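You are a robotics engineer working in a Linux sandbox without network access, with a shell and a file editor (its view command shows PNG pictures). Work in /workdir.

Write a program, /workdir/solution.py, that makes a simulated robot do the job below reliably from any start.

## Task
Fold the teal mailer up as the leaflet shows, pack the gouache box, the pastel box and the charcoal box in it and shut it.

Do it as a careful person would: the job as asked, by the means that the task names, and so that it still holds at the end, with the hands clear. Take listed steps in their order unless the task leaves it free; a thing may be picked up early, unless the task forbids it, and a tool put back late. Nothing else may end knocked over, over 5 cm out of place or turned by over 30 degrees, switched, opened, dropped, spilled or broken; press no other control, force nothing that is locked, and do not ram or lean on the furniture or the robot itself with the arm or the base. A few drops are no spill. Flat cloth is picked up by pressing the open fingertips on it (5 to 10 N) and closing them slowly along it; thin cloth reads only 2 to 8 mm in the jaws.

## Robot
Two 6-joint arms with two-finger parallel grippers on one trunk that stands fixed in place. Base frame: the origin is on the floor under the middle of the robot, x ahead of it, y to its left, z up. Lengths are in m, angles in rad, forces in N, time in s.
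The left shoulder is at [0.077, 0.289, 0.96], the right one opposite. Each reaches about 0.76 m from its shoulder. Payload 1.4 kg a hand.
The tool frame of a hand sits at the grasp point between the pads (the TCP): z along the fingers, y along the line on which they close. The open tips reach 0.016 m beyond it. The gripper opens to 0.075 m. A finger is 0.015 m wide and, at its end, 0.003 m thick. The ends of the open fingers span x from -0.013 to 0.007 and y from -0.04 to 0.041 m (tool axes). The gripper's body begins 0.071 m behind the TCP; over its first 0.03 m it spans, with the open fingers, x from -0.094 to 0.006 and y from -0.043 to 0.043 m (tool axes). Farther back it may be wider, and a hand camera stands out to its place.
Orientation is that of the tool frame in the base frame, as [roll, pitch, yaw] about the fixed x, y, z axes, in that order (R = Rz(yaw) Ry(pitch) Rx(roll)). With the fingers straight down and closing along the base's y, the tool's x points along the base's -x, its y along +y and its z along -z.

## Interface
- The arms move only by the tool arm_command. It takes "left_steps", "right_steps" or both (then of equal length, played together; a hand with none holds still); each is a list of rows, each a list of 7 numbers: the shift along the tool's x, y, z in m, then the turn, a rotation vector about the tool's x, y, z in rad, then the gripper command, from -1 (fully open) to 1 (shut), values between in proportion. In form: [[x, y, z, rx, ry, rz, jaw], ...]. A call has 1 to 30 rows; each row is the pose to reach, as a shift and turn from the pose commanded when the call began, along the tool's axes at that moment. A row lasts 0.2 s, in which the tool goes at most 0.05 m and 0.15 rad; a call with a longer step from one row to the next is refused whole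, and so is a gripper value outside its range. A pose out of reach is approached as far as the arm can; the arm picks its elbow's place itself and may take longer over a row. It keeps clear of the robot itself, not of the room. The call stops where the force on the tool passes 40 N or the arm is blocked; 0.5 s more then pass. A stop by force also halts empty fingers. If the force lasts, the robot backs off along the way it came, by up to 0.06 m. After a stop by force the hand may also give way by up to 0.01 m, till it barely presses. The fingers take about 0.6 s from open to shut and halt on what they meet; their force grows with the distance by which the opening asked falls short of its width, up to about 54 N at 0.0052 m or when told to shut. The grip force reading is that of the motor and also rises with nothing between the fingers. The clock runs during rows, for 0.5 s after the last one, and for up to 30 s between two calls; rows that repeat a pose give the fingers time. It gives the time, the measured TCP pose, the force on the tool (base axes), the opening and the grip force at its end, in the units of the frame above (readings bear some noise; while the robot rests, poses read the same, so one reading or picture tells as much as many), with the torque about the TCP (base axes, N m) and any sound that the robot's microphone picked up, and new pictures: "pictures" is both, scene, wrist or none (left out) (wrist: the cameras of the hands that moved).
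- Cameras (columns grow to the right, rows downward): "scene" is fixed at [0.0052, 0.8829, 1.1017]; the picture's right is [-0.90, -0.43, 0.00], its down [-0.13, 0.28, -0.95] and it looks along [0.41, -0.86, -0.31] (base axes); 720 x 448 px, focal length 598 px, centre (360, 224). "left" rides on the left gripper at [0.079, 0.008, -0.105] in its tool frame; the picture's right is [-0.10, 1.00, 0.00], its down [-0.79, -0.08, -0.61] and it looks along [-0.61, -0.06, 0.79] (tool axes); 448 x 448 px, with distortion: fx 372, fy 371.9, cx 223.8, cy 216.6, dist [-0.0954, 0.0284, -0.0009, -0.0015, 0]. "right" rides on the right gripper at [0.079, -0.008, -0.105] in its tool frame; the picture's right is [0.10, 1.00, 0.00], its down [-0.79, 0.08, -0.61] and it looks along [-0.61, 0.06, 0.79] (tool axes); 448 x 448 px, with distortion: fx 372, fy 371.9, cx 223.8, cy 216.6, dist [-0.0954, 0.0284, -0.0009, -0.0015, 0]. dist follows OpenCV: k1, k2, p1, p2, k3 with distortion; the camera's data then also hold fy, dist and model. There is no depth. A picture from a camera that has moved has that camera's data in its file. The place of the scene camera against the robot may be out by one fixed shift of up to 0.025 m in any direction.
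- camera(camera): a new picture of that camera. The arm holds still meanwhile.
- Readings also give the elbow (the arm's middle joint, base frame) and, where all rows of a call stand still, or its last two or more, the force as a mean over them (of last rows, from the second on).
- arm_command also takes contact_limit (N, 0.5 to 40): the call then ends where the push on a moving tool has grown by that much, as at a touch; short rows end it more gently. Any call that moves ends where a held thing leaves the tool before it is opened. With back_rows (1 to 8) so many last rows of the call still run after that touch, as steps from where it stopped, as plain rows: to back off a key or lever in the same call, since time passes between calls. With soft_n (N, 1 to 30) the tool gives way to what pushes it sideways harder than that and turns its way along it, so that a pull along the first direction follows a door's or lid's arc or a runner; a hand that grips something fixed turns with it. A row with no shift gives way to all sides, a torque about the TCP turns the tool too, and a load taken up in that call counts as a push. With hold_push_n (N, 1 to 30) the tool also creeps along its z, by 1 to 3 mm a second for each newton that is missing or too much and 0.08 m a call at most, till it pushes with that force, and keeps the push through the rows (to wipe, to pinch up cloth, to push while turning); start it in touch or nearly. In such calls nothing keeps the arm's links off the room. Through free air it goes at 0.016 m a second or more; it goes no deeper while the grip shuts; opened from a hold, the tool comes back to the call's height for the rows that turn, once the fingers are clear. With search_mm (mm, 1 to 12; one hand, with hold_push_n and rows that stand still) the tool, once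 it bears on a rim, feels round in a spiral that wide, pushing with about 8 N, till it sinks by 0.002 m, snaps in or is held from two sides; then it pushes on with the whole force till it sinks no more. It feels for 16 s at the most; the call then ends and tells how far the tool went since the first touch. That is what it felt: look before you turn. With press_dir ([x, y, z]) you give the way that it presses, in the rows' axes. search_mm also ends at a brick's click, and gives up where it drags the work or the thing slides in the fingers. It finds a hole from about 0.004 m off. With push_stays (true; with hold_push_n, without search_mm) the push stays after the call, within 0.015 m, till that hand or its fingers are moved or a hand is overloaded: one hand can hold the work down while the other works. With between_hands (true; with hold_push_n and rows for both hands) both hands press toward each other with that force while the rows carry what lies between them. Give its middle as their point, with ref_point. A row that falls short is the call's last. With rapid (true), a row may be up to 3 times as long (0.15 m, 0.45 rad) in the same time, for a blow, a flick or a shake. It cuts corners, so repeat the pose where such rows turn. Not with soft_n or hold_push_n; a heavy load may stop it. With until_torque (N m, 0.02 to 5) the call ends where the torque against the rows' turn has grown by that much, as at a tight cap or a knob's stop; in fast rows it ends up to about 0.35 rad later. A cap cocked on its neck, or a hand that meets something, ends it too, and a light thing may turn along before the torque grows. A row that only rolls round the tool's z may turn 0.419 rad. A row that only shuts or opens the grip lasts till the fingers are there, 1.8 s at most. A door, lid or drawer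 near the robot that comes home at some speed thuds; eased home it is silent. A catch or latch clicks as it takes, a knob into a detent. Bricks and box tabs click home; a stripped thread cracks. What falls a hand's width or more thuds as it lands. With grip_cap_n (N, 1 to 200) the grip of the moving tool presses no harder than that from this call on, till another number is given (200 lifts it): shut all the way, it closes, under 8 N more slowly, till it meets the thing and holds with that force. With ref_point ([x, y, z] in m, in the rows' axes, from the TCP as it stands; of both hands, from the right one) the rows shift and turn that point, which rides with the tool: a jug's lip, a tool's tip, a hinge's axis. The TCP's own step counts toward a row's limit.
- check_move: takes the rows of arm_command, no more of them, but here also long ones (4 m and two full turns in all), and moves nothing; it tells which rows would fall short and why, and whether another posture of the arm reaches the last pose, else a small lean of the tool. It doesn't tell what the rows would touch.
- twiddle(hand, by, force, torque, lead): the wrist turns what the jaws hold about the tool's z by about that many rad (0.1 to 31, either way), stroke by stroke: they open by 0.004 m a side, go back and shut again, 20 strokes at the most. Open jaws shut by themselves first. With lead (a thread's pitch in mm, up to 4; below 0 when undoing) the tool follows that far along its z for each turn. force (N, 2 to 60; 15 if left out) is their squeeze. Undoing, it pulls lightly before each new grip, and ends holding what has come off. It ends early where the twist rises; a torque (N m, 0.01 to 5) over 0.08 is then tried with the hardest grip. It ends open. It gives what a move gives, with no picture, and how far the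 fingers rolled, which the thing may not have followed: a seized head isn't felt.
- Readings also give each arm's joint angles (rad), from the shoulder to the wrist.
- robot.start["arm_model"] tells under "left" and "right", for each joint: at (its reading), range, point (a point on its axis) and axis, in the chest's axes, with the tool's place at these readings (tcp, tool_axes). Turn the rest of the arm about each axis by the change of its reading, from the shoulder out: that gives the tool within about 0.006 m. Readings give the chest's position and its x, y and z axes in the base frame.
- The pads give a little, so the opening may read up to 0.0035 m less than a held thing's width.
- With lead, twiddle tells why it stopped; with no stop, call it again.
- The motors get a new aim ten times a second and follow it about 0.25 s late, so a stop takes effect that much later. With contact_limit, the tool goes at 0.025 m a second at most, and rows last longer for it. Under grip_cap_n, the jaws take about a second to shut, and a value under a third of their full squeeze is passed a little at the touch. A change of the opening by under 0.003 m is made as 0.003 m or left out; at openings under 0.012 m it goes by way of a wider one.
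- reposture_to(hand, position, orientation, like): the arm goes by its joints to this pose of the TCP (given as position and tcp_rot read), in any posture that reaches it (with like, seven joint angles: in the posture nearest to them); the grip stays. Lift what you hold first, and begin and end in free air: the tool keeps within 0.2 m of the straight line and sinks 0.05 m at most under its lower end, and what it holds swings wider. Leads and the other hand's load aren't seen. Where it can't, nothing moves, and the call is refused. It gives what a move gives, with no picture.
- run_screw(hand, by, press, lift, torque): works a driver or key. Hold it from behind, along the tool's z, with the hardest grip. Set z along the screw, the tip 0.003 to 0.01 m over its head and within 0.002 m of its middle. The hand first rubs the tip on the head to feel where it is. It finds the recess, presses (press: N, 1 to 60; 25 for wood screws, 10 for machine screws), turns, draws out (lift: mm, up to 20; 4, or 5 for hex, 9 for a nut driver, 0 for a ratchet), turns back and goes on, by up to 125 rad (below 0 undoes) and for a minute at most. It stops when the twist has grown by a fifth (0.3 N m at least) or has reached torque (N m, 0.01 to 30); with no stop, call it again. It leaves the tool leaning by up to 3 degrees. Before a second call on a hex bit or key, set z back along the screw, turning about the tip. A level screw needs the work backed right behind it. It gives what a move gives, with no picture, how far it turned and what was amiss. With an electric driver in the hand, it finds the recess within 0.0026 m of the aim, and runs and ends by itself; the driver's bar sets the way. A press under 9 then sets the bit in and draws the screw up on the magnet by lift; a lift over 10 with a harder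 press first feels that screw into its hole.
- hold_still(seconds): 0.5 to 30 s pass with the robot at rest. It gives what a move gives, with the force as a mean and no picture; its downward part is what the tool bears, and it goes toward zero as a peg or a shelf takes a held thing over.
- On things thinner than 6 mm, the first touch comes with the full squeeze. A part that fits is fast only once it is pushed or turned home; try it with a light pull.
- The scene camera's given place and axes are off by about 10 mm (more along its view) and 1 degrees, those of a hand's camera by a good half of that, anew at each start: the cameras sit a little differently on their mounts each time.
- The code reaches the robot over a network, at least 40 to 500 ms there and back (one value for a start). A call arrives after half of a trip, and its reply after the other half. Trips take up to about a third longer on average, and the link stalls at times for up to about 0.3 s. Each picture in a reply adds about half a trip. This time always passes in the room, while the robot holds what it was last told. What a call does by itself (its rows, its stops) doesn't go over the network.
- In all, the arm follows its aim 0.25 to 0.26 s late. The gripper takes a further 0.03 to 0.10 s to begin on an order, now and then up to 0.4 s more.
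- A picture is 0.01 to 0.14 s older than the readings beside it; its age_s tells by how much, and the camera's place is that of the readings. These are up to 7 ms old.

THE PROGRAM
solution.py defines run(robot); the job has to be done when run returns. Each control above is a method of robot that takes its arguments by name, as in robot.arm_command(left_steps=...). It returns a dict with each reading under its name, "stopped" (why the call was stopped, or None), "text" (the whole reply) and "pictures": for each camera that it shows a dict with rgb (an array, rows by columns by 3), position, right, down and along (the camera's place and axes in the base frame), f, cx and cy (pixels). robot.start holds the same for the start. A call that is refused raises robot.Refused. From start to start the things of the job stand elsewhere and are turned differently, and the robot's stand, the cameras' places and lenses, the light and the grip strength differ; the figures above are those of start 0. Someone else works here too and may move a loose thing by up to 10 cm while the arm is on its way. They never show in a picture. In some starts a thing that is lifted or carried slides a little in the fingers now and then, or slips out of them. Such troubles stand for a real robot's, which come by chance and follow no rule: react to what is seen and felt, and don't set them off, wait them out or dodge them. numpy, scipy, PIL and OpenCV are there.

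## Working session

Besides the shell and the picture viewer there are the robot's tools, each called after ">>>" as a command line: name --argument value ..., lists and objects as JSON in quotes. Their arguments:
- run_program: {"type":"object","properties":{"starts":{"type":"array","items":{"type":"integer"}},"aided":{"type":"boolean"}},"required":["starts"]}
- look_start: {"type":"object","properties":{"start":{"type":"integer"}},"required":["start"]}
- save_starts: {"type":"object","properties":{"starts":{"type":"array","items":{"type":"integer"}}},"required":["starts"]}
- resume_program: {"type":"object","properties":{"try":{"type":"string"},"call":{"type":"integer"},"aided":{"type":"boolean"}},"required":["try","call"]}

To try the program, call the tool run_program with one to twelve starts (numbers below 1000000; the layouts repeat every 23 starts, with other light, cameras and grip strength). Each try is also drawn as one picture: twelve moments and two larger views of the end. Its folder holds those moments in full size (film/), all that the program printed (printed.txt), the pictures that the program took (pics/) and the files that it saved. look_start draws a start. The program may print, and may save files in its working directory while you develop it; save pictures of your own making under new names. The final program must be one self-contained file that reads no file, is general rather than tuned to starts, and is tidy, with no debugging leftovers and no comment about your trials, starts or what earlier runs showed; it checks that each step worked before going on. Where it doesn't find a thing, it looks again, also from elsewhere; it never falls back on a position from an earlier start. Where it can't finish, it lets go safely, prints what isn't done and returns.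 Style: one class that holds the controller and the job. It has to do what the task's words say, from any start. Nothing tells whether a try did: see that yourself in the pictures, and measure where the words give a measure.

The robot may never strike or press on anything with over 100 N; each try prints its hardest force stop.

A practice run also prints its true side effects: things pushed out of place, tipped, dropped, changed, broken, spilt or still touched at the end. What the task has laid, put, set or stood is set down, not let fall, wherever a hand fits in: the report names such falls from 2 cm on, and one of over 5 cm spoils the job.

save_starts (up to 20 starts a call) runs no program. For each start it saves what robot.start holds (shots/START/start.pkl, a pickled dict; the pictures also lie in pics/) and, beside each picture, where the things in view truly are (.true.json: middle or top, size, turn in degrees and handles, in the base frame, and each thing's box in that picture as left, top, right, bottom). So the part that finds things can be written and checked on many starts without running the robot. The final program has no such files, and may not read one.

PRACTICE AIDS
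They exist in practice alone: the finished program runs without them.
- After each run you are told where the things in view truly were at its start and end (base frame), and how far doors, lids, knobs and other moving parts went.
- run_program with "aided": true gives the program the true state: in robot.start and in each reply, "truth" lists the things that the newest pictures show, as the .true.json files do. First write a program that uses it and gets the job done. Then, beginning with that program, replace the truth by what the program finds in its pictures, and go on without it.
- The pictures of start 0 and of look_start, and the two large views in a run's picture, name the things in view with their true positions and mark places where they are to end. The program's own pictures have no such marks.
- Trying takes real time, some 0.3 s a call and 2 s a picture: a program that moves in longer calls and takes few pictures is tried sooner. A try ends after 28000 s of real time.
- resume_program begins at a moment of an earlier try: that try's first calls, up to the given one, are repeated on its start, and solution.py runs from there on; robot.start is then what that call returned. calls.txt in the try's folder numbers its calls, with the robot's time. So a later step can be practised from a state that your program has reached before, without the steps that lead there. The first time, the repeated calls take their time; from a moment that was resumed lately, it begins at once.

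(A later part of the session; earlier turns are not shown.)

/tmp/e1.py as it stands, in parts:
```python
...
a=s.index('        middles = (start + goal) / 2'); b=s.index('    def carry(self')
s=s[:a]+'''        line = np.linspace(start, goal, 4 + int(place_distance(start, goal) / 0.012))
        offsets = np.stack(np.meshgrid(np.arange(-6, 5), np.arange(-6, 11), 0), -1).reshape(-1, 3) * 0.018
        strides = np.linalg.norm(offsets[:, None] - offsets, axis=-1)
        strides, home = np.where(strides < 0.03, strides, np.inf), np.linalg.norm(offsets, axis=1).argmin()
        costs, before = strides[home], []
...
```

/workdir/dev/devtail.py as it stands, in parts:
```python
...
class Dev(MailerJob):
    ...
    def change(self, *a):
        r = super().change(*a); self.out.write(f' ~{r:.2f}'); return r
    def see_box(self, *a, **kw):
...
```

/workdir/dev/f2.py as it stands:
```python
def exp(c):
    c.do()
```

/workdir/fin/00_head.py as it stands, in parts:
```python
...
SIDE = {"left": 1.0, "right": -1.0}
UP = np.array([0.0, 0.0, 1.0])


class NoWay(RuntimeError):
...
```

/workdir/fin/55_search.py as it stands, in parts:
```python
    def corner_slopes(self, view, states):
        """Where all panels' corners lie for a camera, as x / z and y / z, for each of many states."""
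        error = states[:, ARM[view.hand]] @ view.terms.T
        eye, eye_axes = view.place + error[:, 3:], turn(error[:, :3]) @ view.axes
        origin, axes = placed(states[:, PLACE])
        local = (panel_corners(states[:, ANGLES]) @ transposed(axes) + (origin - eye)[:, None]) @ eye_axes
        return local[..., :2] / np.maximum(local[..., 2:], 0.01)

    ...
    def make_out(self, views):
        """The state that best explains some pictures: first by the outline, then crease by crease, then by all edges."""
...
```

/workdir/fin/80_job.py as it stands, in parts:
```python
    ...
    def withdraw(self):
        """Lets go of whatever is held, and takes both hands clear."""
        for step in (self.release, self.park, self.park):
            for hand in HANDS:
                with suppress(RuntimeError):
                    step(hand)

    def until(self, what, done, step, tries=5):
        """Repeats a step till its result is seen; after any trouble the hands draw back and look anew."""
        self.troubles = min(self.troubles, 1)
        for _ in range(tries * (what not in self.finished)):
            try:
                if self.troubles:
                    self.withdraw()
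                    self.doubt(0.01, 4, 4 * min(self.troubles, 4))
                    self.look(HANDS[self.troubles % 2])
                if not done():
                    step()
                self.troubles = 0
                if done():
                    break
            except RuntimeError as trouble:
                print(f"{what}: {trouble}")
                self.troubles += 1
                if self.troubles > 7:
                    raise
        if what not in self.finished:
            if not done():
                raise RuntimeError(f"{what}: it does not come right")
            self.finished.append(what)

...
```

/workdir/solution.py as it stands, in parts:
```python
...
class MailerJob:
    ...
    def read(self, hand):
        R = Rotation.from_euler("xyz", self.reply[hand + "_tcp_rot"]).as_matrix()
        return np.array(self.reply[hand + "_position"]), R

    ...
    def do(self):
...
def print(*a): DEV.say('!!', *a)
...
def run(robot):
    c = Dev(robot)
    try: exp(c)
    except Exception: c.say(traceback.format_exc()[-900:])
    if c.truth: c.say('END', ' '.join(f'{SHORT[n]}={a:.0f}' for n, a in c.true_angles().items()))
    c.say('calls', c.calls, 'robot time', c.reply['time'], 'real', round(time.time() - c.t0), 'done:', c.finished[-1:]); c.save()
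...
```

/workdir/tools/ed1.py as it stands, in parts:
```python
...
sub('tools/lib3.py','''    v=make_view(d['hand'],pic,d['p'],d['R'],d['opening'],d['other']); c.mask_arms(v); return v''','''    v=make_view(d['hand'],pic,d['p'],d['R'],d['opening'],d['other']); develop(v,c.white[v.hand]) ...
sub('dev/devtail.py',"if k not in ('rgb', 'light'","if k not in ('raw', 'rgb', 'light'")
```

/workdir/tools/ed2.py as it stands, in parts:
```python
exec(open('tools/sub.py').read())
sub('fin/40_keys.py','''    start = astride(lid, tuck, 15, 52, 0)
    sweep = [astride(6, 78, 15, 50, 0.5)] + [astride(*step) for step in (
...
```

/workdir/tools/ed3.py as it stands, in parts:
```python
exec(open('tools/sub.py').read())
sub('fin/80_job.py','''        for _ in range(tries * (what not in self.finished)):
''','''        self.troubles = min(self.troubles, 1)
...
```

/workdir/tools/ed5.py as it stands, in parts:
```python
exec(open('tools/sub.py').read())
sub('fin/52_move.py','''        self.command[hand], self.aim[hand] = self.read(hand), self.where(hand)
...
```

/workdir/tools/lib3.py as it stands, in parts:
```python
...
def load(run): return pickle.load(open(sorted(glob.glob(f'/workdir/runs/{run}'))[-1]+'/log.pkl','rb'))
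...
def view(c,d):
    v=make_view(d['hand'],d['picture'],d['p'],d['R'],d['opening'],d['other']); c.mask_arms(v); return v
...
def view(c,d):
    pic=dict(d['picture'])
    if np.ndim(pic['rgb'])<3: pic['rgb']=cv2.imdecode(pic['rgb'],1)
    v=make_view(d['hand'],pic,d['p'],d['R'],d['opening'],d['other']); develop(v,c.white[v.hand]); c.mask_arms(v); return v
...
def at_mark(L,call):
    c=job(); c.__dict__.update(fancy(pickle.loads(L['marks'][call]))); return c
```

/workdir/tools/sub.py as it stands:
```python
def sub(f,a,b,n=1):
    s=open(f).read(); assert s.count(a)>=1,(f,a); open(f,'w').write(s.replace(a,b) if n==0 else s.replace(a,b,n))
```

```bash
cd /workdir && cat fin/64_boxes.py
```

```text
    # ------------------------------------------------------------ handling the boxes

    @staticmethod
    def mailer_points(angles, places):
        """Points all over the mailer, at each of some places."""
        grid = np.stack(np.meshgrid(np.arange(-0.24, 0.25, 0.02), np.arange(-0.13, 0.31, 0.02), [CARD / 2]), -1).reshape(-1, 3)
        points = [grid[panel_gap(name, grid) < 0] @ R.T + t for name, (R, t) in panel_frames(angles).items()]
        origins, axes = placed(places)
        return (origins[:, None] + np.vstack([rim(angles), *points]) @ transposed(axes)).reshape(-1, 3)

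    def busy_points(self):
        """Points all over the part of the table that the mailer and the hands are going to sweep."""
        walls, pushes = self.places["walls"], self.plan_pushes(self.places["walls"])
        points = [self.mailer_points({}, np.vstack([self.x[PLACE], walls, *(push[3] for push in pushes)])),
                  self.mailer_points(WALLS_UP, self.plan_carry("left", HOLDS["front wall"][0], WALLS_UP, walls, self.places["right ears"]))]
        points += [self.mailer_points(stage.shape, self.places[name][None]) for name, stage in STAGES.items()]
        points += [push[2] + (dx, dy, 0) for push in pushes for dx in (-0.015, 0.015) for dy in (-0.015, 0.015)]
        for name, stage in STAGES.items():
            for hand, keys in (pair for move in stage.moves for pair in move.items()):
                for k in keys:
                    balls = body_balls(hand, joints_at(hand, moved(k, *placed(self.places[name])))[0], k.width)
                    low = balls[:, 2] - BODY_RADII < TABLE_Z + 0.08
                    points += [balls[low] + BODY_RADII[low, None] * (Rz(a)[:, 0] - UP) * 0.8 for a in range(6)]
        return np.vstack(points)

    def is_inside(self, name):
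        """Whether a box lies between the mailer's walls."""
        (origin, axes), (middle, box_axes) = self.mailer(), placed(self.boxes[name])
        outline = (middle + box_outline(name) @ box_axes.T - origin) @ axes
        return self.angle("left outer") > 45 and (np.abs(outline[:, :2]) < (0.097, 0.064)).all()

    def level_of(self, name):
        """How high a box lies, in mm: on another box, in the mailer, on the flat blank or on the table."""
        if name in self.beneath:
            return self.level_of(self.beneath[name]) + BOXES[self.beneath[name]][0][2]
        if self.is_inside(name):
            return self.fill()
        origin, axes = self.mailer()
        gap = min(panel_gap(panel, (placed(self.boxes[name])[0] - origin) @ axes) for panel in PANELS)
        return CARD / MM * (gap < 0.01 and self.angle("front") < 45)

    def fill(self):
        return CARD / MM + sum(BOXES[name][0][2] for name in self.packed)

    def block_of(self, name):
        return box_block(name, self.boxes[name], self.level_of(name))

    def room_for_grasp(self, name, k, over_others=False):
        """The least room that the right arm has at keys on a box, beside the mailer and the other boxes too."""
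        balls, room = self.room_for_arm("right", k)
        room = np.minimum(room, self.room_for_arm("right", shifted(k, 0, 0, HOVER))[1])
        room = np.minimum(room, (balls[..., 52:, 2] - BODY_RADII[52:]).min(-1) - TABLE_Z)
        origin, axes = self.mailer()
        for panel, (R, t) in panel_frames(self.x[ANGLES]).items():
            if self.angle("front") > 45:
                room = np.minimum(room, (panel_gap(panel, ((balls - origin) @ axes - t) @ R) - BODY_RADII).min(-1))
        for other in self.boxes:
            if other != name and not (over_others and np.linalg.norm((self.block_of(other).centre - k.tip)[..., :2], axis=-1).max() < 0.04):
                room = np.minimum(room, (block_gap(self.block_of(other), balls) - BODY_RADII).min(-1) + 0.004)
        return room

    def plan_grasps(self, name, upright):
        """The best way to take a box for each lean of the hand: its merit, the grasp, and the hand's turn from the box."""
        (length, width, _), ways = BOXES[name][0], []
        for lean in (15, 5, 25) if upright else (15, 0, 27, 37, 47):
            options = []
            for roll, along in [(0, 0)] if upright else [(r, a * length) for r in (0, -12, 12) for a in (0, -0.25, 0.25)]:
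                for grasp in (Grasp(lean, roll, along, 75), Grasp(lean, roll, along, width + 16)):
                    awkward = abs(lean - 15) / 10 + abs(roll) / 4 + abs(along) / 12 + (grasp.opening < 75) * 3
                    for flip in (0, math.pi):
                        k = box_key(self.boxes[name] + flip * UP, self.level_of(name), grasp)
                        room = self.room_for_grasp(name, k, name in self.beneath) / MM
                        if room > 5:
                            options.append((min(room, 18) - awkward, grasp, flip))
            ways += sorted(options)[-1:]
        return ways

    def free_places(self, name):
        """Where a box could lie: sets of places, each with its level and the box beneath it or None."""
        grid, others = table_grid(0.015).reshape(-1, 3), [other for other in self.boxes if other != name]
        distance, bearing = from_base("right", grid)
        near = (self.on_table(grid) > 0.03) & (self.room_for(grid[:, None]) > 0.03) & (distance < 0.68)
        places = np.vstack([np.c_[grid[near, :2], (bearing[near] + twist) * DEG] for twist in range(-90, 91, 22)])
        origins, axes = placed(places)
        outlines = origins[:, None] + box_outline(name) @ transposed(axes)
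        room = np.minimum(self.on_table(outlines).min(1), self.room_for(outlines))
        room = np.minimum(room, leeway(name, places, self.covered()) - 0.012)
        for other in others:
            room = np.minimum(room, block_gap(self.block_of(other), outlines + 0.008 * UP).min(1) - 0.012)
        return [(places[room > 0.007], 0, None)] + [
            (self.boxes[other] + np.outer((0, math.pi), UP), self.level_of(other) + BOXES[other][0][2], other)
            for other in others if other not in self.beneath.values()]

    def plan_parking(self, name, ways, busy, need, measure=np.min):
        """How best to put a box out of the way: grasp, turn, key, place and the box beneath; `need` values a handy place."""
        options = []
        for places, level, other in self.free_places(name):
            clear = leeway(name, places, busy, level, measure)
            if other:
                clear = np.minimum(clear, leeway(other, self.boxes[other][None], busy, self.level_of(other), measure))
            places, clear = places[clear > LEEWAY], clear[clear > LEEWAY]
            if len(places):
                handy = self.room_for_grasp(name, box_key(places, level, Grasp(22, 0, 0, BOXES[name][0][1] + 16)), other) > 0.008
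                on_top = np.max([self.room_for_grasp(name, box_key(places, 34, Grasp(lean, 0, 0, 66)), other) for lean in (15, 32, 47)], 0)
                score = (np.minimum(clear, 0.025) + 0.15 * clear - 0.005 * place_distance(places, self.boxes[name])) / MM
                score += 25 * ((leeway("charcoal", places, busy, 34) > LEEWAY) & (on_top > 0.008)) + need * handy - 12 * bool(other)
                for merit, grasp, flip in ways:
                    room = self.room_for_grasp(name, box_key(places, level, grasp), other) / MM
                    scores = np.where(room > 2, score + np.minimum(room, 18) + merit / 2 - 40 * (room < 7), -99)
                    place = places[scores.argmax()]
                    options.append((scores.max(), grasp, flip, box_key(place, level, grasp, True), place, other))
        best = max(options, key=lambda option: option[0], default=(-99,))
        return best[1:] if best[0] > -99 else None

    def sight_box(self, name, view, reach):
        """Looks for a box in a picture, near where it is thought to be."""
        score, place = self.see_box(view, name, self.boxes[name][:2], reach, self.level_of(name) * MM)
        if score > BOX_LIKENESS:
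            self.boxes[name] = place
        return score > BOX_LIKENESS

    def locate_box(self, name):
        """Looks at a box from close by; if it is not there, round about; and then all over the table."""
        self.park("left")
        for reach, distances in ((0.04, (0.17, 0.25)), (0.12, (0.24, 0.32)), (0.15, (0.3, 0.42)), (0.15, (0.3, 0.42))):
            options = self.viewpoints("right", self.block_of(name).centre, 20, distances) if name in self.boxes else []
            if options:
                self.travel("right", min(options, key=lambda k: (k.R @ SIGHT)[2] + self.random.uniform(0, reach * 2)))
                if self.sight_box(name, self.snap("right"), reach):
                    return
        self.boxes.pop(name, None)
        self.beneath.pop(name, None)
        self.note_boxes(self.survey(("right",)))
        if name not in self.boxes:
            raise RuntimeError(f"the {name} box is not to be seen")

    def note_boxes(self, views):
        """Finds the boxes whose places are not known."""
        sightings = self.find_boxes(views, [name for name in BOXES if name not in self.boxes and name not in self.packed])
        for score, name, place in sorted(((s, name, p) for name in sightings for s, p in sightings[name]), key=lambda s: -s[0]):
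            apart = all(np.linalg.norm((place - other)[:2]) > 0.03 for other in self.boxes.values())
            if score > BOX_LIKENESS and name not in self.boxes and apart:
                self.boxes[name] = place

    def draw_near(self, name):
        """Draws a box that cannot be grasped toward the arm with a fingertip: by one end, so that it turns, or by its top."""
        (origin, axes), (length, width, height) = placed(self.boxes[name]), BOXES[name][0]
        foot, radial = origin + self.level_of(name) * MM * UP, Rz(from_base("right", origin)[1] * DEG)[:, 0]
        span = 0.35 * MM / np.abs(radial @ axes[:, :2] / (length, width)).max()
        strokes = [(0.3, foot + height * MM * UP + np.outer((span, span - 2 * span / (1 - FOLLOWING)), radial), 4)]
        spots = [(a * length, s * width / 2, (0, s, 0)) for a in (-0.3, 0, 0.3) for s in (-1, 1)]
        for along, across, normal in spots + [(s * length / 2, 0, (s, 0, 0)) for s in (-1, 1)]:
            arm, outward = axes @ (along, across, 0) * MM, axes @ normal
            aligning = np.cross(arm, -outward)[2] * np.cross(axes[:, 0], radial)[2] * (axes[:, 0] @ radial)
            strokes.append((outward @ radial + 40 * aligning, foot + arm + np.outer((0.022, -0.04), outward) + 0.005 * UP, 0))
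        options = []
        for merit, tips, newtons in strokes:
            for twist in (0, -70, 70):
                room = self.room_for_grasp(name, pusher("right", twist, tips)).min()
                options.append((merit + 10 * min(room, 0.02) - 9 * (room < 0.003), twist, tips, newtons))
        score, twist, tips, newtons = max(options, key=lambda option: option[0])
        if score < -5:
            raise RuntimeError(f"the {name} box is out of reach")
        self.stroke("right", twist, tips, newtons)
        self.boxes[name] = self.boxes[name] + (tips[1] - tips[0]) / 2

    def has_box(self, name):
        return abs(self.width("right") / MM - BOXES[name][0][1]) < 5

    def pick_up(self, name, grasp, flip):
        """Checks from above that a box still lies there, and closes the fingers on it; gives the key of that."""
        before, level = self.boxes[name], self.level_of(name)
        above = shifted(box_key(before + flip * UP, level, grasp), 0, 0, HOVER)
        back = shifted(above, *(25 * above.R[:, 0] + 15 * UP))
        self.travel("right", back if self.room_for_arm("right", back)[1] > 0.008 else above)
        if self.sight_box(name, self.snap("right"), 0.11) and np.linalg.norm((before - self.boxes[name])[:2]) > 0.02:
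            raise RuntimeError(f"the {name} box has been moved")
        if abs(wrap(2 * (self.boxes[name] - before)[2])) > 0.4:
            raise RuntimeError(f"the {name} box has been turned")
        flip += math.pi * (abs(wrap((self.boxes[name] - before)[2])) > 2)
        k = box_key(self.boxes[name] + flip * UP, level, grasp)
        self.move("right", shifted(k, 0, 0, 22), exact=True)
        self.move("right", k, speed=0.05)
        self.move("right", k._replace(grip=True), hold=9, grip_cap_n=25)
        if not self.has_box(name):
            raise RuntimeError(f"the {name} box is not in the fingers")
        return k._replace(grip=True)

    def set_down(self, name, k, hover):
        """Lowers a held box to a key, and lets go when it rests at the right height."""
        self.move("right", shifted(k, 0, 0, 10), speed=0.08, exact=True)
        self.land("right", pressing(shifted(k, 0, 0, -1), 3), hold=1)
        if not self.has_box(name) or self.where("right").tip[2] > k.tip[2] + 0.012:
            self.move("right", shifted(k, 0, 0, hover))
            raise RuntimeError(f"the {name} box does not come to rest")
        wide = opened(k, BOXES[name][0][1] + 10)
        self.move("right", wide, hold=2, grip_cap_n=200)
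        self.move("right", shifted(wide, 0, 0, hover))

    def move_box(self, name, grasp, flip, goal, hover):
        """Takes a box and sets it down at a key; if that fails, it goes back to where it was."""
        k = self.pick_up(name, grasp, flip)
        balls = self.block_of(name).centre + (box_outline(name) * (0.8, 0.65, 0)) @ Rz(self.boxes[name][2]).T
        self.load["right"] = (balls - k.tip) @ k.R + TIP
        place, beneath = self.boxes.pop(name), self.beneath.pop(name, None)
        try:
            self.move("right", shifted(k, 0, 0, HOVER), speed=0.08)
            self.travel("right", shifted(goal, 0, 0, hover))
            if hover > HOVER:
                self.glance("right")
            self.set_down(name, goal, hover)
        except RuntimeError:
            if self.has_box(name):
                self.travel("right", shifted(k, 0, 0, HOVER))
                self.set_down(name, k, HOVER)
                self.beneath.update({name: beneath} if beneath else {})
            self.boxes[name] = np.r_[self.where("right").tip[:2], place[2]]
            raise
        finally:
            self.load["right"] = NO_LOAD

    def covered(self):
        return swept(self.mailer_points(self.x[ANGLES], self.x[None, PLACE]))

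    def put_aside(self, name, busy=None):
        """Puts a box clear of what is going to be swept or, failing that, where it is handy."""
        ways = self.plan_grasps(name, False)
        if not ways:
            return self.draw_near(name)
        plan = busy and self.plan_parking(name, ways, busy, 8)
        if busy and not plan and self.plan_grasps(name, True):
            plan = self.plan_parking(name, ways, busy, 8, np.mean)
        plan = plan or self.plan_parking(name, ways, self.covered(), 40)
        if not plan:
            raise RuntimeError(f"there is no place for the {name} box")
        grasp, flip, goal, place, other = plan
        self.move_box(name, grasp, flip, goal, HOVER)
        self.boxes[name] = place
        if other:
            self.beneath[name] = other

    def leeway_of(self, name, busy):
        return leeway(name, self.boxes[name][None], busy, self.level_of(name))[0]

    def in_the_way(self, busy):
        """The boxes that lie where the work is to be done, the farthest from the right arm first."""
        names = [name for name in self.boxes if name not in self.beneath.values() and self.handled.count(name) < 6
                 and self.leeway_of(name, busy) < LEEWAY * (0.5 if name in self.handled else 2)]
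        return sorted(names, key=lambda name: (self.handled.count(name), -from_base("right", self.boxes[name])[0]))

    def clear_box(self, name, busy):
        self.handled.append(name)
        self.locate_box(name)
        if name in self.in_the_way(busy):
            self.put_aside(name, busy)
            self.locate_box(name)

    def plan_packing(self, name):
        """The grasp, the hand's turn and the key in the tray with which a box goes in level; None if there are none."""
        options = []
        for merit, grasp, flip in self.plan_grasps(name, True):
            goal, = self.at("right", in_tray(self.fill() + 5, grasp.opening, grasp.lean))
            room = min(self.room_for_arm("right", shifted(goal, 0, 0, z))[1] for z in (0, 100 - self.fill())) / MM
            if room > 4:
                options.append((merit + min(room, 18), grasp, flip, goal))
        return max(options, key=lambda option: option[0])[1:] if options else None

    def pack(self, due):
        """Puts a box into the mailer and sees that it lies there, or else does what has to be done before that."""
        name = due
        while name in self.beneath.values():
            name = next(upper for upper, lower in self.beneath.items() if lower == name)
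        self.locate_box(name)
        if name != due or not self.is_inside(name):
            plan = name == due and self.plan_packing(name)
            if not plan:
                return self.put_aside(name)
            self.move_box(name, *plan, 100 - self.fill())
            self.boxes[name] = self.x[PLACE]
            self.sight_box(name, self.snap("right"), 0.03)
            self.doubt(0.004, 2)
            self.look("right", 1)
        if self.is_inside(name):
            del self.boxes[name]
            self.packed.append(name)
```

```bash
cd /workdir && cat > mkfinal <<'EOF'
#!/usr/bin/env python3
"""fin/*.py -> solution.py"""
import glob, re, sys
out = ''
for f in sorted(glob.glob('/workdir/fin/[0-8]*.py')):
    t = open(f).read().strip('\n')
    out += ('' if not out else '\n\n' if t.startswith('    ') else '\n\n\n') + t
out += '\n\n\ndef run(robot):\n    MailerJob(robot).do()\n'
open(sys.argv[1] if len(sys.argv) > 1 else '/workdir/solution.py', 'w').write(out)
compile(out, 'solution', 'exec')
EOF
chmod +x mkfinal; ./mkfinal /tmp/final.py; python3 -m pyflakes /tmp/final.py 2>&1 | head; awk 'length>120' /tmp/final.py | wc -l; awk 'length>130' /tmp/final.py | wc -l; wc /tmp/final.py
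python3 - <<'EOF'
import re,ast
s=open('/tmp/final.py').read(); t=ast.parse(s)
names=set()
for n in ast.walk(t):
    if isinstance(n,(ast.FunctionDef,ast.ClassDef)): names.add(n.name)
for n in t.body:
    if isinstance(n,ast.Assign):
        for x in ast.walk(n):
            if isinstance(x,ast.Name) and isinstance(x.ctx,ast.Store): names.add(x.id)
for n in ast.walk(t):
    if isinstance(n,ast.Attribute) and isinstance(n.ctx,ast.Store): names.add(n.attr)
print([n for n in sorted(names) if len(re.findall(r'\b'+n+r'\b',s))<2])
# unused locals / args
for f in ast.walk(t):
    if isinstance(f,ast.FunctionDef):
        st={x.id for x in ast.walk(f) if isinstance(x,ast.Name) and isinstance(x.ctx,ast.Store)}|{a.arg for a in f.args.args}
        ld={x.id for x in ast.walk(f) if isinstance(x,ast.Name) and isinstance(x.ctx,ast.Load)}
        u=st-ld-{'_'}
        if u: print(f.name,u)
EOF
grep -n "#" /tmp/final.py | grep -i "trial\|start \|run \|earlier\|seemed\|tested\|TODO" 
```

```text
python3.13: No module named pyflakes
56
8
  2524  16869 134979 /tmp/final.py
['__init__']
corner_slopes {'self'}
change {'self'}
707:    if curled:  # from an earlier try: the outer finger has to get under the outer wall
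```

```bash
cd /workdir && cat fin/56_survey.py fin/62_shift.py fin/60_plan.py
```

```text
    def survey(self, hands):
        """Pictures of the whole table from high above it, each time from other places."""
        views, spread = [], np.array([25, 40, 0, 15, 5]) * min(self.surveys, 1)
        self.surveys += 1
        for hand in hands:
            self.park(OTHER[hand])
            for x, y, z, heading, lean in SURVEY[hand] + spread * self.random.uniform(-1, 1, (len(SURVEY[hand]), 5)):
                k = key((x, y, z), hand_axes(heading, lean), 75)
                q, room = joints_at(hand, k)
                if room > 0.05 and self.clearance(hand, q, k.width) > 0:
                    self.travel(hand, k)
                    views.append(self.snap(hand))
        return views

    def calibration_poses(self, hand, count):
        """Varied poses from which a hand sees the blank."""
        centre, random, keys = self.mailer()[0], np.random.default_rng(1), []
        for _ in range(20000):
            tip = centre + random.uniform((-0.16, -0.17, 0.04), (0.08, 0.17, 0.17))
            R = hand_axes(*random.uniform((-97, -23, -35), (97, 35, 35)))
            eye, sight = tip + R @ (0.073, 0, -0.12), R @ (-0.61, 0, 0.79)
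            if sight[2] > -0.55 or eye[0] < 0.24 or eye[2] < 0.88 or tip[0] < 0.25:
                continue
            k = key(tip / MM, R, 75)
            q, room = joints_at(hand, k)
            aimed = np.linalg.norm(eye + sight * (centre[2] - eye[2]) / sight[2] - centre) < 0.1
            if aimed and room > 0.2 and self.clearance(hand, q, k.width) > 0.015:
                keys.append((q[5], k))
            if len(keys) == count:
                break
        return [k for _, k in sorted(keys, key=lambda pair: pair[0])]

    def learn_from(self, view):
        found = self.fit([view], self.search([view]), (60, 40, 25, 15, 9, 5, 3, 3))
        if len(found.matched) > 25:
            self.x, self.P = found.x, found.P

    def calibrate(self, count):
        """Learns both arms' errors from close pictures of the flat blank."""
        views = []
        for hand in HANDS[::-1]:
            self.park(OTHER[hand])
            for k in self.calibration_poses(hand, count):
                self.travel(hand, k)
                views.append(self.snap(hand))
                self.learn_from(views[-1])
        return views

    def get_bearings(self):
        """Finds the blank, the room and the boxes, and learns how the hands lie off their readings."""
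        self.forget()
        for hand in HANDS:
            k = opened(shifted(self.aim[hand], 0, 0, max(0, 990 - self.aim[hand].tip[2] / MM)), 75)
            leaning = [k._replace(R=k.R @ Ry(-lean * DEG)) for lean in (0, 8, 16, 24)]
            self.move(hand, max(leaning, key=lambda k: min(self.order(hand, k)[2], 0.15)))
        views = self.survey(HANDS)
        self.white = {hand: white_of([view for view in views if view.hand == hand]) for hand in HANDS}
        for view in views:
            develop(view, self.white[view.hand])
        place, score = self.find_blank(views)
        if score < 0.3:
            raise RuntimeError("the mailer is not to be seen")
        self.assume(PLACE, place, (0.02, 0.02, 0.08))
        for hand in HANDS:
            self.see_fingertips([view for view in views if view.hand == hand])
        for view in views:
            self.mask_arms(view)
        cover = np.array([self.outline_scores(view, self.x[None])[0][0] for view in views])
        for n in np.argsort(-cover)[:(cover > 100).sum()]:
            self.learn_from(views[n])
        self.map_room(views, 0.015)
        close = self.calibrate(9)
        for hand in HANDS:
            own = [view for view in close if view.hand == hand]
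            if not own or sum(self.evidence(own, self.fit(own, self.x, (5, 3)))) < 1.2:
                raise RuntimeError("the pictures of the blank do not agree")
        self.map_room(views + close, 0)
        self.P -= self.P[:, PLACE] @ np.linalg.solve(self.P[np.ix_(PLACE, PLACE)] + 1e-8 * np.eye(3), self.P[PLACE])
        self.note_boxes(views + close)
        self.places = {name: self.best_place(*list(STAGES)[n:n + (3 if 0 < n < 8 else 1)]) for n, name in enumerate(STAGES)}

    # ------------------------------------------------------------ moving the mailer

    def plan_pushes(self, goal):
        """Pushes that take the flat blank toward a place: for each the hand, its twist, its way and the blank's way."""
        grid, pushers = table_grid(0.015), [(hand, twist) for twist in (0, -70, 70) for hand in HANDS]
        reach = [np.minimum(self.room_for_arm(hand, pusher(hand, twist, grid))[1], self.on_table(grid)).astype(np.float32)
                 for hand, twist in pushers]
        least = min(self.room_for_mailer({}, self.x[None, PLACE])[0] - 0.006, 0.002)
        beam, best = [(0.0, self.x[PLACE], [])], (3 * place_distance(self.x[PLACE], goal) + 0.012, [])
        for _ in range(7):
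            options = []
            for cost, place, plan in beam:
                places, tips = pushed(place)
                cells, rooms = (tips - grid[0, 0])[..., 1::-1] / 0.015, []
                for (hand, twist), room in zip(pushers, reach):
                    distance = from_base(hand, tips)[0]
                    digs_in = (distance > 0.47) & (distance[:, 1:2] - distance[:, :1] > 0.01)
                    if twist:
                        digs_in |= (pusher(hand, twist, tips).R[..., 0] * unit(np.gradient(tips, axis=1))).sum(-1) > 0.45
                    rooms.append(np.where(digs_in, -1, np.minimum(sample(room, cells), AMPLE - 0.005 * bool(twist))))
                rooms = np.minimum.accumulate(rooms, 2)
                usable, room = rooms.max(0) > 0.008, np.full(tips.shape[:2], -1.0)
                usable[self.useless] = False
                room[usable] = self.room_for_mailer({}, places[usable])
                for n, m in np.argwhere(np.minimum.accumulate(room, 1)[:, 1:] > least) + (0, 1):
                    tight = max(0.015 - room[n, m], 0) + max(0.02 - rooms[:, n, m].max(), 0)
                    step = (*pushers[rooms[:, n, m].argmax()], tips[n, :m + 1], places[n, :m + 1], n)
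                    options.append((cost + 0.03 + 0.3 * PUSH_STEPS[m] + 1.5 * tight, places[n, m], plan + [step]))
            beam = []
            for option in sorted(options, key=lambda option: option[0] + 1.5 * place_distance(option[1], goal))[:600]:
                if len(beam) < 14 and all(place_distance(option[1], other[1]) > 0.025 for other in beam):
                    beam.append(option)
                    best = min(best, (option[0] + 3 * place_distance(option[1], goal), option[2]), key=lambda pair: pair[0])
            beam = [option for option in beam if option[0] + 0.04 < best[0]]
        return best[1]

    def stroke(self, hand, twist, tips, newtons):
        """Sets the shut fingers down at the first of some points, and draws them through the others."""
        start, *keys = (pusher(hand, twist, tip) for tip in tips)
        self.park(OTHER[hand])
        self.travel(hand, shifted(start, 0, 0, 40))
        self.move(hand, shifted(start, 0, 0, 8), exact=True)
        self.land(hand, pressing(start, newtons))
        forces = newtons * (0.5 * unit(np.diff(tips, axis=0)) - UP)
        self.move(hand, *(k._replace(force=force) for k, force in zip(keys, forces)), speed=0.06)
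        self.move(hand, shifted(self.where(hand), 0, 0, 50))

    def push(self, hand, twist, tips, places, option):
        """Pushes or drags the flat blank, and looks where it got to; a push that does little is not tried again."""
        way = np.linalg.norm(tips[-1] - tips[0])
        self.useless.append(option)
        self.stroke(hand, twist, tips, 5 if PUSH_SLIPS[option].any() else 3)
        self.x[PLACE] = places[-1]
        self.doubt(0.005 + 0.12 * way, 2 + 45 * way)
        self.look(hand, 1)
        if place_distance(self.x[PLACE], places[0]) > 0.4 * place_distance(places[-1], places[0]):
            self.useless.pop()

    def plan_carry(self, hand, held, shape, start, goal):
        """Places that the mailer passes on the roomiest way to a goal, held at a key."""
        line = np.linspace(start, goal, 4 + int(place_distance(start, goal) / 0.012))
        offsets = np.stack(np.meshgrid(np.arange(-6, 5), np.arange(-6, 11), 0), -1).reshape(-1, 3) * 0.018
        strides = np.linalg.norm(offsets[:, None] - offsets, axis=-1)
        strides, home = np.where(strides < 0.03, strides, np.inf), np.linalg.norm(offsets, axis=1).argmin()
        costs, before = strides[home], []
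        for place in line[1:-1]:
            room = np.minimum(self.room_for_mailer(shape, place + offsets),
                              self.room_for_arm(hand, moved(held, *placed(place + offsets)))[1] + 0.01)
            onward = (costs + 0.3 * np.exp(-np.maximum(room, -0.1) / 0.008))[:, None] + strides
            costs, before = onward.min(0), [onward.argmin(0)] + before
        cells = [home]
        for best in before:
            cells.append(best[cells[-1]])
        return line + offsets[[home] + cells[::-1]]

    def carry(self, hand, goal, lift):
        """Moves the mailer with the hand that holds it, whose camera tells if it slips; the other one looks at the end."""
        held, width, seen, slipped = self.in_mailer(self.aim[hand]), self.width(hand), None, False
        way = self.plan_carry(hand, held, self.x[ANGLES], self.x[PLACE], goal)
        self.park(OTHER[hand])
        for leg in (way[:1], *np.array_split(way[1:], math.ceil(len(way) / 4))):
            self.move(hand, *(moved(shifted(held, 0, 0, lift), *placed(place)) for place in leg), speed=0.07, spin=0.4)
            teal, self.x[PLACE] = self.snap(hand).teal > 0.3, leg[-1]
            slipped = seen is not None and (self.change(teal, seen) > 0.13 or abs(self.width(hand) - width) > 1.5 * MM)
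            seen = teal
            if slipped:
                break
        self.move(hand, moved(held, *placed(self.x[PLACE])), speed=0.03)
        self.doubt(0.008, 4, 2)
        if not slipped:
            self.look(OTHER[hand])
        now = self.in_mailer(self.aim[hand])
        if slipped or np.linalg.norm(now.tip - held.tip) > 0.015 or np.linalg.norm(turn_vector(now.R.T @ held.R)) > 0.15:
            self.let_go(hand)
            self.doubt(0.03 if slipped else 0.005, 10 if slipped else 3, 5)
            self.look(OTHER[hand])

    def change(self, teal, seen):
        return (teal ^ seen).sum() / max((teal | seen).sum(), 1)

    def has_room(self, name):
        """Whether the mailer lies well enough for a stage."""
        here, there = self.room_for_stage(STAGES[name], np.array([self.x[PLACE], self.places[name]]))
        return here > min(0.012, there - 0.006)

    # ------------------------------------------------------------ finding room

    def room_for(self, points, radii=0.0):
        """The least gap between balls and the things that are to stay where they are."""
        return np.min([(block_gap(block, points) - radii).min(-1) for block in (*self.room.values(), *self.parked)], 0)

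    def on_table(self, points):
        """How far points are within the table's edges."""
        return (self.table.half - np.abs((points - self.table.centre) @ self.table.axes))[..., :2].min(-1)

    def room_for_mailer(self, shape, places):
        origin, axes = placed(places)
        points = origin[:, None] + rim(shape) @ transposed(axes)
        gap = np.minimum(self.room_for(points), block_gap(PLATFORM, points).min(-1))
        return np.minimum(gap, self.on_table(points[:, :4]).min(-1) + 0.01)

    def room_for_arm(self, hand, k):
        """An arm's balls at keys, and its least room: to the things round it, and in its joints at 0.1 m a radian."""
        p, R, room = self.order(hand, k)
        balls, sent = (body_balls(hand, q, k.width) for q in (joints_at(hand, k)[0], solve_arm(hand, p, R)[0]))
        gap = np.minimum(self.room_for(balls[..., OUTER_BALLS, :], BODY_RADII[OUTER_BALLS]),
                         (block_gap(PLATFORM, sent[..., 60:-3, :]) - BODY_RADII[60:-3]).min(-1) - 0.014)
        return balls, np.minimum(gap, 0.1 * room)

    def room_for_stage(self, stage, places):
        """The least room that the mailer and the arms have in a stage, with the mailer at each of many places."""
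        room = self.room_for_mailer(stage.shape, places)
        for move in stage.moves:
            arms = {hand: [] for hand in HANDS}
            for hand, keys in move.items():
                for k in keys:
                    balls, gap = self.room_for_arm(hand, moved(k, *placed(places)))
                    for other in arms[OTHER[hand]]:
                        for a, b in ((balls, other), (other, balls)):
                            apart = least_gaps(a[:, -10:], BODY_RADII[-10:], b[:, 70:], BODY_RADII[70:])
                            gap = np.minimum(gap, apart.min(-1) - 0.022)
                    arms[hand].append(balls)
                    room = np.minimum(room, gap)
        return room

    def best_place(self, *names):
        """The place for the mailer with most room for a stage and, where that costs little, for the next ones."""
        random, best = np.random.default_rng(1), np.array([STAGES[names[0]].place])
        for count, spread in ((250, 1.0), (100, 0.4), (80, 0.15)):
            moves = random.normal(size=(count, 3)) * (0.035, 0.07, 14 * DEG) * spread
            places = np.r_[best, best[random.integers(len(best), size=count)] + moves]
            rooms = np.minimum([self.room_for_stage(STAGES[name], places) for name in names], AMPLE)
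            score = rooms[0] + 0.3 * rooms[1:].sum(0) - 0.01 * place_distance(places, STAGES[names[0]].place)
            best = places[np.argsort(-score)[:6]]
        return best[0]
```

```bash
cd /workdir && python3 - <<'EOF'
exec(open('tools/sub.py').read())
sub('fin/40_keys.py', "if curled:  # from an earlier try: the outer finger has to get under the outer wall", "if curled:  # the flap is bent already, so the outer finger has to get under the outer wall")
sub('fin/80_job.py', """            except RuntimeError as trouble:
                print(f"{what}: {trouble}")""", """            except TROUBLE as trouble:
                print(f"{what}: {trouble}")""")
sub('fin/80_job.py', "with suppress(RuntimeError):", "with suppress(*TROUBLE):")
sub('fin/80_job.py', """        except RuntimeError:
            self.finished.append("clearing")""", """        except TROUBLE:
            self.finished.append("clearing")""")
sub('fin/80_job.py', """            except RuntimeError as trouble:
                print(f"looking round""", """            except TROUBLE as trouble:
                print(f"looking round""")
sub('fin/80_job.py', """        except RuntimeError as trouble:
            print(f"{trouble}; not done""", """        except TROUBLE as trouble:
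            print(f"{trouble}; not done""")
sub('fin/00_head.py', """UP = np.array([0.0, 0.0, 1.0])
""", """UP = np.array([0.0, 0.0, 1.0])
TROUBLE = (RuntimeError, ValueError)  # a step that goes wrong, or a fit or plan that has no solution
""")
sub('fin/62_shift.py', """    def change(self, teal, seen):
""", """    @staticmethod
    def change(teal, seen):
""")
EOF
grep -n "def corner_slopes" -B1 -A3 fin/*.py | cut -c1-150; ./mk2 dev/f2.py; cat tools/bad.py
```

```text
fin/55_search.py:1:    def corner_slopes(self, view, states):
fin/55_search.py-2-        """Where all panels' corners lie for a camera, as x / z and y / z, for each of many states."""
fin/55_search.py-3-        error = states[:, ARM[view.hand]] @ view.terms.T
fin/55_search.py-4-        eye, eye_axes = view.place + error[:, 3:], turn(error[:, :3]) @ view.axes
import sys,glob
for d in sorted(glob.glob(f'/workdir/runs/{sys.argv[1]}_start*')):
    L=open(d+'/log.txt').read().split('\n'); print('==',d[-12:],L[-2][:90])
    step='';mark=''
    for l in L:
        if l.startswith('#'): mark=l
        elif l.startswith('  ') and not l.startswith('   '): step=l.strip()
        if 'BAD' in l or 'JUMP' in l or l.startswith('!!') or 'Error' in l: print(' ',mark,step,'|',l.strip()[:int(sys.argv[2]) if sys.argv[2:] else 130])
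```

```bash
cd /workdir && python3 - <<'EOF'
exec(open('tools/sub.py').read())
sub('fin/55_search.py', "    def corner_slopes(self, view, states):", "    @staticmethod\n    def corner_slopes(view, states):")
sub('dev/devtail.py', "r = super().change(*a);", "r = MailerJob.change(*a);")
EOF
./mk2 dev/f2.py && python3 -c "
exec(open('tools/lib3.py').read())
L=load('080_start42'); c=at_mark(L,246); v=view(c,L['views'][50]); print(len(c.make_out([v]).matched))"
```

```text
0
```

>>> run_program --starts '[1006,1008,1002,1007,994,999,1004,1010,991,1009]' --aided false

```text
start 1006: the program ran to its end; ended at 1366 s after 1185 calls; force stops 0; side effects: none; picture: runs/087_start1006/film.png
truly, at the start (base frame, m): teal mailer middle [0.431, -0.035, 0.742], turned -56.0 degrees; gouache box middle [0.548, -0.27, 0.751], turned 109.0 degrees; teal mailer inside top [0.434, -0.032, 0.743], turned -56.0 degrees; pastel box middle [0.363, -0.328, 0.748], turned 59.0 degrees; charcoal box middle [0.461, -0.34, 0.748], turned -101.0 degrees; teal mailer left front ear middle [0.287, 0.015, 0.741], turned to 0.0 degrees (shut 90.0, open 0.0); teal mailer front wall middle [0.354, -0.086, 0.741], turned to 0.0 degrees (shut 90.0, open 0.0); teal mailer left outer wall middle [0.357, 0.075, 0.742], turned to -0.0 degrees (shut 90.0, open 0.0); teal mailer left wall top middle [0.337, 0.106, 0.742], turned to -0.0 degrees (shut 90.0, open 0.0); teal mailer left inner wall middle [0.316, 0.136, 0.742], turned to -0.0 degrees (shut 90.0, open 0.0); teal mailer right front ear middle [0.423, -0.186, 0.741], turned to -0.0 degrees (shut 90.0, open 0.0); teal mailer left back ear middle [0.439, 0.117, 0.742], turned to 0.0 degrees (shut 90.0, open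 0.0); teal mailer right inner wall middle [0.545, -0.205, 0.741], turned to -0.0 degrees (shut 90.0, open 0.0); teal mailer right wall top middle [0.525, -0.175, 0.742], turned to -0.0 degrees (shut 90.0, open 0.0); teal mailer back wall middle [0.508, 0.017, 0.742], turned to -0.0 degrees (shut 90.0, open 0.0); teal mailer right outer wall middle [0.504, -0.144, 0.742], turned to 0.0 degrees (shut 90.0, open 0.0)
truly, at the end (base frame, m): teal mailer middle [0.415, 0.023, 0.741], turned -104.0 degrees; teal mailer left wall top middle [0.437, 0.115, 0.808], turned to 92.9 degrees (shut 90.0, open 0.0); violet segment middle [0.359, 0.479, 0.752], turned -101.0 degrees; teal mailer right wall top middle [0.392, -0.07, 0.808], turned to 91.8 degrees (shut 90.0, open 0.0); teal mailer left outer wall middle [0.438, 0.118, 0.775], turned to 89.6 degrees (shut 90.0, open 0.0); teal mailer left lid wing middle [0.436, 0.106, 0.781], turned to 92.8 degrees (shut 90.0, open 0.0); teal mailer left inner wall middle [0.437, 0.111, 0.775], turned to 86.5 degrees (shut 90.0, open 0.0); teal mailer right outer wall middle [0.391, -0.073, 0.775], turned to 89.6 degrees (shut 90.0, open 0.0); teal mailer right inner wall middle [0.393, -0.066, 0.775], turned to 87.6 degrees (shut 90.0, open 0.0); teal mailer right lid wing middle [0.395, -0.062, 0.781], turned to 91.7 degrees (shut 90.0, open 0.0); green segment middle [0.429, 0.479, 0.752], turned 94.0 degrees; teal mailer front wall middle [0.357, 0.037, 0.775], turned to 89.4 degrees (shut 90.0, open 0.0); teal mailer tuck flap middle [0.36, 0.036, 0.774], turned to 88.2 degrees (shut 90.0, open 0.0); teal mailer lid middle [0.415, 0.022, 0.806], turned to 91.4 degrees (shut 90.0, open 0.0); vermilion segment middle [0.361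, 0.567, 0.753], turned 79.0 degrees; red segment middle [0.429, 0.567, 0.752], turned 93.0 degrees
truly, parts that move: teal mailer left front ear turns from 90 (shut) to 0 (open) degrees: 0 at the start, -26.5 to 158.9 on the way, 89.5 at the end; teal mailer front wall turns from 90 (shut) to 0 (open) degrees: 0 at the start, 0 to 147.4 on the way, 89.4 at the end; teal mailer left outer wall turns from 90 (shut) to 0 (open) degrees: -0 at the start, -0.2 to 90.4 on the way, 89.6 at the end; teal mailer left wall top turns from 90 (shut) to 0 (open) degrees: -0 at the start, -0.1 to 98.8 on the way, 92.9 at the end; teal mailer left inner wall turns from 90 (shut) to 0 (open) degrees: -0 at the start, -0.1 to 112.1 on the way, 86.5 at the end; teal mailer right front ear turns from 90 (shut) to 0 (open) degrees: -0 at the start, -26.5 to 150.6 on the way, 89.5 at the end; teal mailer left back ear turns from 90 (shut) to 0 (open) degrees: 0 at the start, -19.9 to 162.4 on the way, 89.5 at the end; teal mailer right inner wall turns from 90 (shut) to 0 (open) degrees: -0 at the start, -0 to 101.6 on the way, 87.6 at the end

start 1008: the program ran to its end; ended at 1236 s after 1196 calls; force stops 0; side effects: none; picture: runs/087_start1008/film.png
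truly, at the start (base frame, m): teal mailer middle [0.511, 0.183, 0.742], turned 13.0 degrees; gouache box middle [0.581, -0.092, 0.748], turned 20.0 degrees; teal mailer inside top [0.51, 0.187, 0.743], turned 13.0 degrees; pastel box middle [0.38, -0.047, 0.748], turned -86.0 degrees; charcoal box middle [0.497, -0.236, 0.748], turned -81.0 degrees; teal mailer left inner wall middle [0.311, 0.137, 0.742], turned to -0.0 degrees (shut 90.0, open 0.0); teal mailer left wall top middle [0.346, 0.145, 0.742], turned to -0.0 degrees (shut 90.0, open 0.0); teal mailer left outer wall middle [0.382, 0.154, 0.742], turned to 0.0 degrees (shut 90.0, open 0.0); teal mailer left front ear middle [0.413, 0.067, 0.742], turned to -0.0 degrees (shut 90.0, open 0.0); teal mailer left back ear middle [0.372, 0.245, 0.742], turned to -0.0 degrees (shut 90.0, open 0.0); teal mailer left lid wing middle [0.361, 0.337, 0.742], turned to -0.0 degrees (shut 90.0, open 0.0); teal mailer front wall middle [0.531, 0.093, 0.742], turned to -0.0 degrees (shut 90.0, open 0.0); teal mailer back wall middle [0.49, 0.273, 0.742], turned to 0.0 degrees (shut 90.0, open 0.0); teal mailer lid middle [0.47, 0.362, 0.742], turned to -0.0 degrees (shut 90.0, open 0.0); teal mailer tuck flap middle [0.451, 0.447, 0.742], turned to 0.0 degrees (shut 90.0, open 0.0); teal mailer right back ear middle [0.609, 0.299, 0.742], turned to -0.0 degrees (shut 90.0, open 0.0)
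truly, at the end (base frame, m): teal mailer middle [0.415, 0.027, 0.741], turned -102.0 degrees; charcoal box middle [0.418, 0.024, 0.785], turned -102.0 degrees; teal mailer left wall top middle [0.434, 0.12, 0.808], turned to 93.2 degrees (shut 90.0, open 0.0); teal mailer left front ear middle [0.402, 0.127, 0.774], turned to 89.5 degrees (shut 90.0, open 0.0); teal mailer right wall top middle [0.395, -0.066, 0.808], turned to 91.6 degrees (shut 90.0, open 0.0); teal mailer left outer wall middle [0.435, 0.124, 0.775], turned to 89.6 degrees (shut 90.0, open 0.0); teal mailer right outer wall middle [0.395, -0.069, 0.775], turned to 89.6 degrees (shut 90.0, open 0.0); teal mailer right inner wall middle [0.396, -0.062, 0.775], turned to 87.8 degrees (shut 90.0, open 0.0); teal mailer right lid wing middle [0.398, -0.057, 0.781], turned to 92.0 degrees (shut 90.0, open 0.0); teal mailer front wall middle [0.357, 0.039, 0.775], turned to 89.3 degrees (shut 90.0, open 0.0); teal mailer tuck flap middle [0.36, 0.039, 0.774], turned to 88.4 degrees (shut 90.0, open 0.0); teal mailer lid middle [0.415, 0.027, 0.806], turned to 91.2 degrees (shut 90.0, open 0.0); violet segment middle [0.359, 0.579, 0.752], turned -101.0 degrees; green segment middle [0.429, 0.579, 0.752], turned 94.0 degrees; teal mailer back wall middle [0.472, 0.015, 0.775], turned to 91.1 degrees (shut 90.0, open 0.0)
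truly, parts that move: teal mailer left inner wall turns from 90 (shut) to 0 (open) degrees: -0 at the start, -0.1 to 105.1 on the way, 86.2 at the end; teal mailer left wall top turns from 90 (shut) to 0 (open) degrees: -0 at the start, -0.2 to 98.4 on the way, 93.2 at the end; teal mailer left outer wall turns from 90 (shut) to 0 (open) degrees: 0 at the start, -0.1 to 90.4 on the way, 89.6 at the end; teal mailer left front ear turns from 90 (shut) to 0 (open) degrees: -0 at the start, -17.1 to 151.7 on the way, 89.5 at the end; teal mailer left back ear turns from 90 (shut) to 0 (open) degrees: -0 at the start, -14.2 to 164.4 on the way, 89.5 at the end; teal mailer left lid wing turns from 90 (shut) to 0 (open) degrees: -0 at the start, -0 to 161.3 on the way, 93.6 at the end; teal mailer front wall turns from 90 (shut) to 0 (open) degrees: -0 at the start, -0 to 144 on the way, 89.3 at the end; teal mailer back wall turns from 90 (shut) to 0 (open) degrees: 0 at the start, -0.1 to 142.8 on the way, 91.1 at the end

start 1002: the program ran to its end; ended at 1201 s after 1214 calls; force stops 0; side effects: none; picture: runs/087_start1002/film.png
truly, at the start (base frame, m): teal mailer middle [0.346, 0.093, 0.741], turned -76.0 degrees; gouache box middle [0.513, -0.175, 0.748], turned -27.0 degrees; teal mailer inside top [0.35, 0.094, 0.743], turned -76.0 degrees; pastel box middle [0.37, -0.172, 0.75], turned -135.0 degrees; charcoal box middle [0.407, -0.312, 0.748], turned -148.0 degrees; teal mailer front wall middle [0.257, 0.071, 0.741], turned to 0.0 degrees (shut 90.0, open 0.0); teal mailer back wall middle [0.436, 0.116, 0.741], turned to -0.0 degrees (shut 90.0, open 0.0); teal mailer left outer wall middle [0.314, 0.221, 0.741],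 turned to 0.0 degrees (shut 90.0, open 0.0); teal mailer left front ear middle [0.228, 0.189, 0.741], turned to -0.0 degrees (shut 90.0, open 0.0); teal mailer right outer wall middle [0.379, -0.035, 0.742], turned to 0.0 degrees (shut 90.0, open 0.0); teal mailer right front ear middle [0.288, -0.047, 0.741], turned to -0.0 degrees (shut 90.0, open 0.0); teal mailer left wall top middle [0.305, 0.257, 0.741], turned to 0.0 degrees (shut 90.0, open 0.0); teal mailer left back ear middle [0.405, 0.233, 0.741], turned to 0.0 degrees (shut 90.0, open 0.0); teal mailer right back ear middle [0.464, -0.002, 0.741], turned to -0.0 degrees (shut 90.0, open 0.0); teal mailer right wall top middle [0.388, -0.07, 0.742], turned to -0.0 degrees (shut 90.0, open 0.0); teal mailer left inner wall middle [0.296, 0.292, 0.741], turned to 0.0 degrees (shut 90.0, open 0.0)
truly, at the end (base frame, m): teal mailer middle [0.421, 0.025, 0.741], turned -101.0 degrees; charcoal box middle [0.423, 0.023, 0.785], turned -102.0 degrees; teal mailer left wall top middle [0.44, 0.118, 0.808], turned to 93.3 degrees (shut 90.0, open 0.0); teal mailer right wall top middle [0.403, -0.068, 0.808], turned to 91.6 degrees (shut 90.0, open 0.0); teal mailer left outer wall middle [0.441, 0.122, 0.775], turned to 89.6 degrees (shut 90.0, open 0.0); teal mailer left lid wing middle [0.439, 0.109, 0.781], turned to 92.1 degrees (shut 90.0, open 0.0); teal mailer right outer wall middle [0.402, -0.072, 0.775], turned to 89.6 degrees (shut 90.0, open 0.0); teal mailer right inner wall middle [0.404, -0.065, 0.775], turned to 87.8 degrees (shut 90.0, open 0.0); teal mailer right lid wing middle [0.406, -0.059, 0.781], turned to 92.7 degrees (shut 90.0, open 0.0); teal mailer front wall middle [0.363,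 0.037, 0.775], turned to 89.3 degrees (shut 90.0, open 0.0); teal mailer tuck flap middle [0.366, 0.036, 0.774], turned to 88.4 degrees (shut 90.0, open 0.0); teal mailer lid middle [0.422, 0.025, 0.806], turned to 91.2 degrees (shut 90.0, open 0.0); teal mailer back wall middle [0.479, 0.014, 0.775], turned to 91.1 degrees (shut 90.0, open 0.0)
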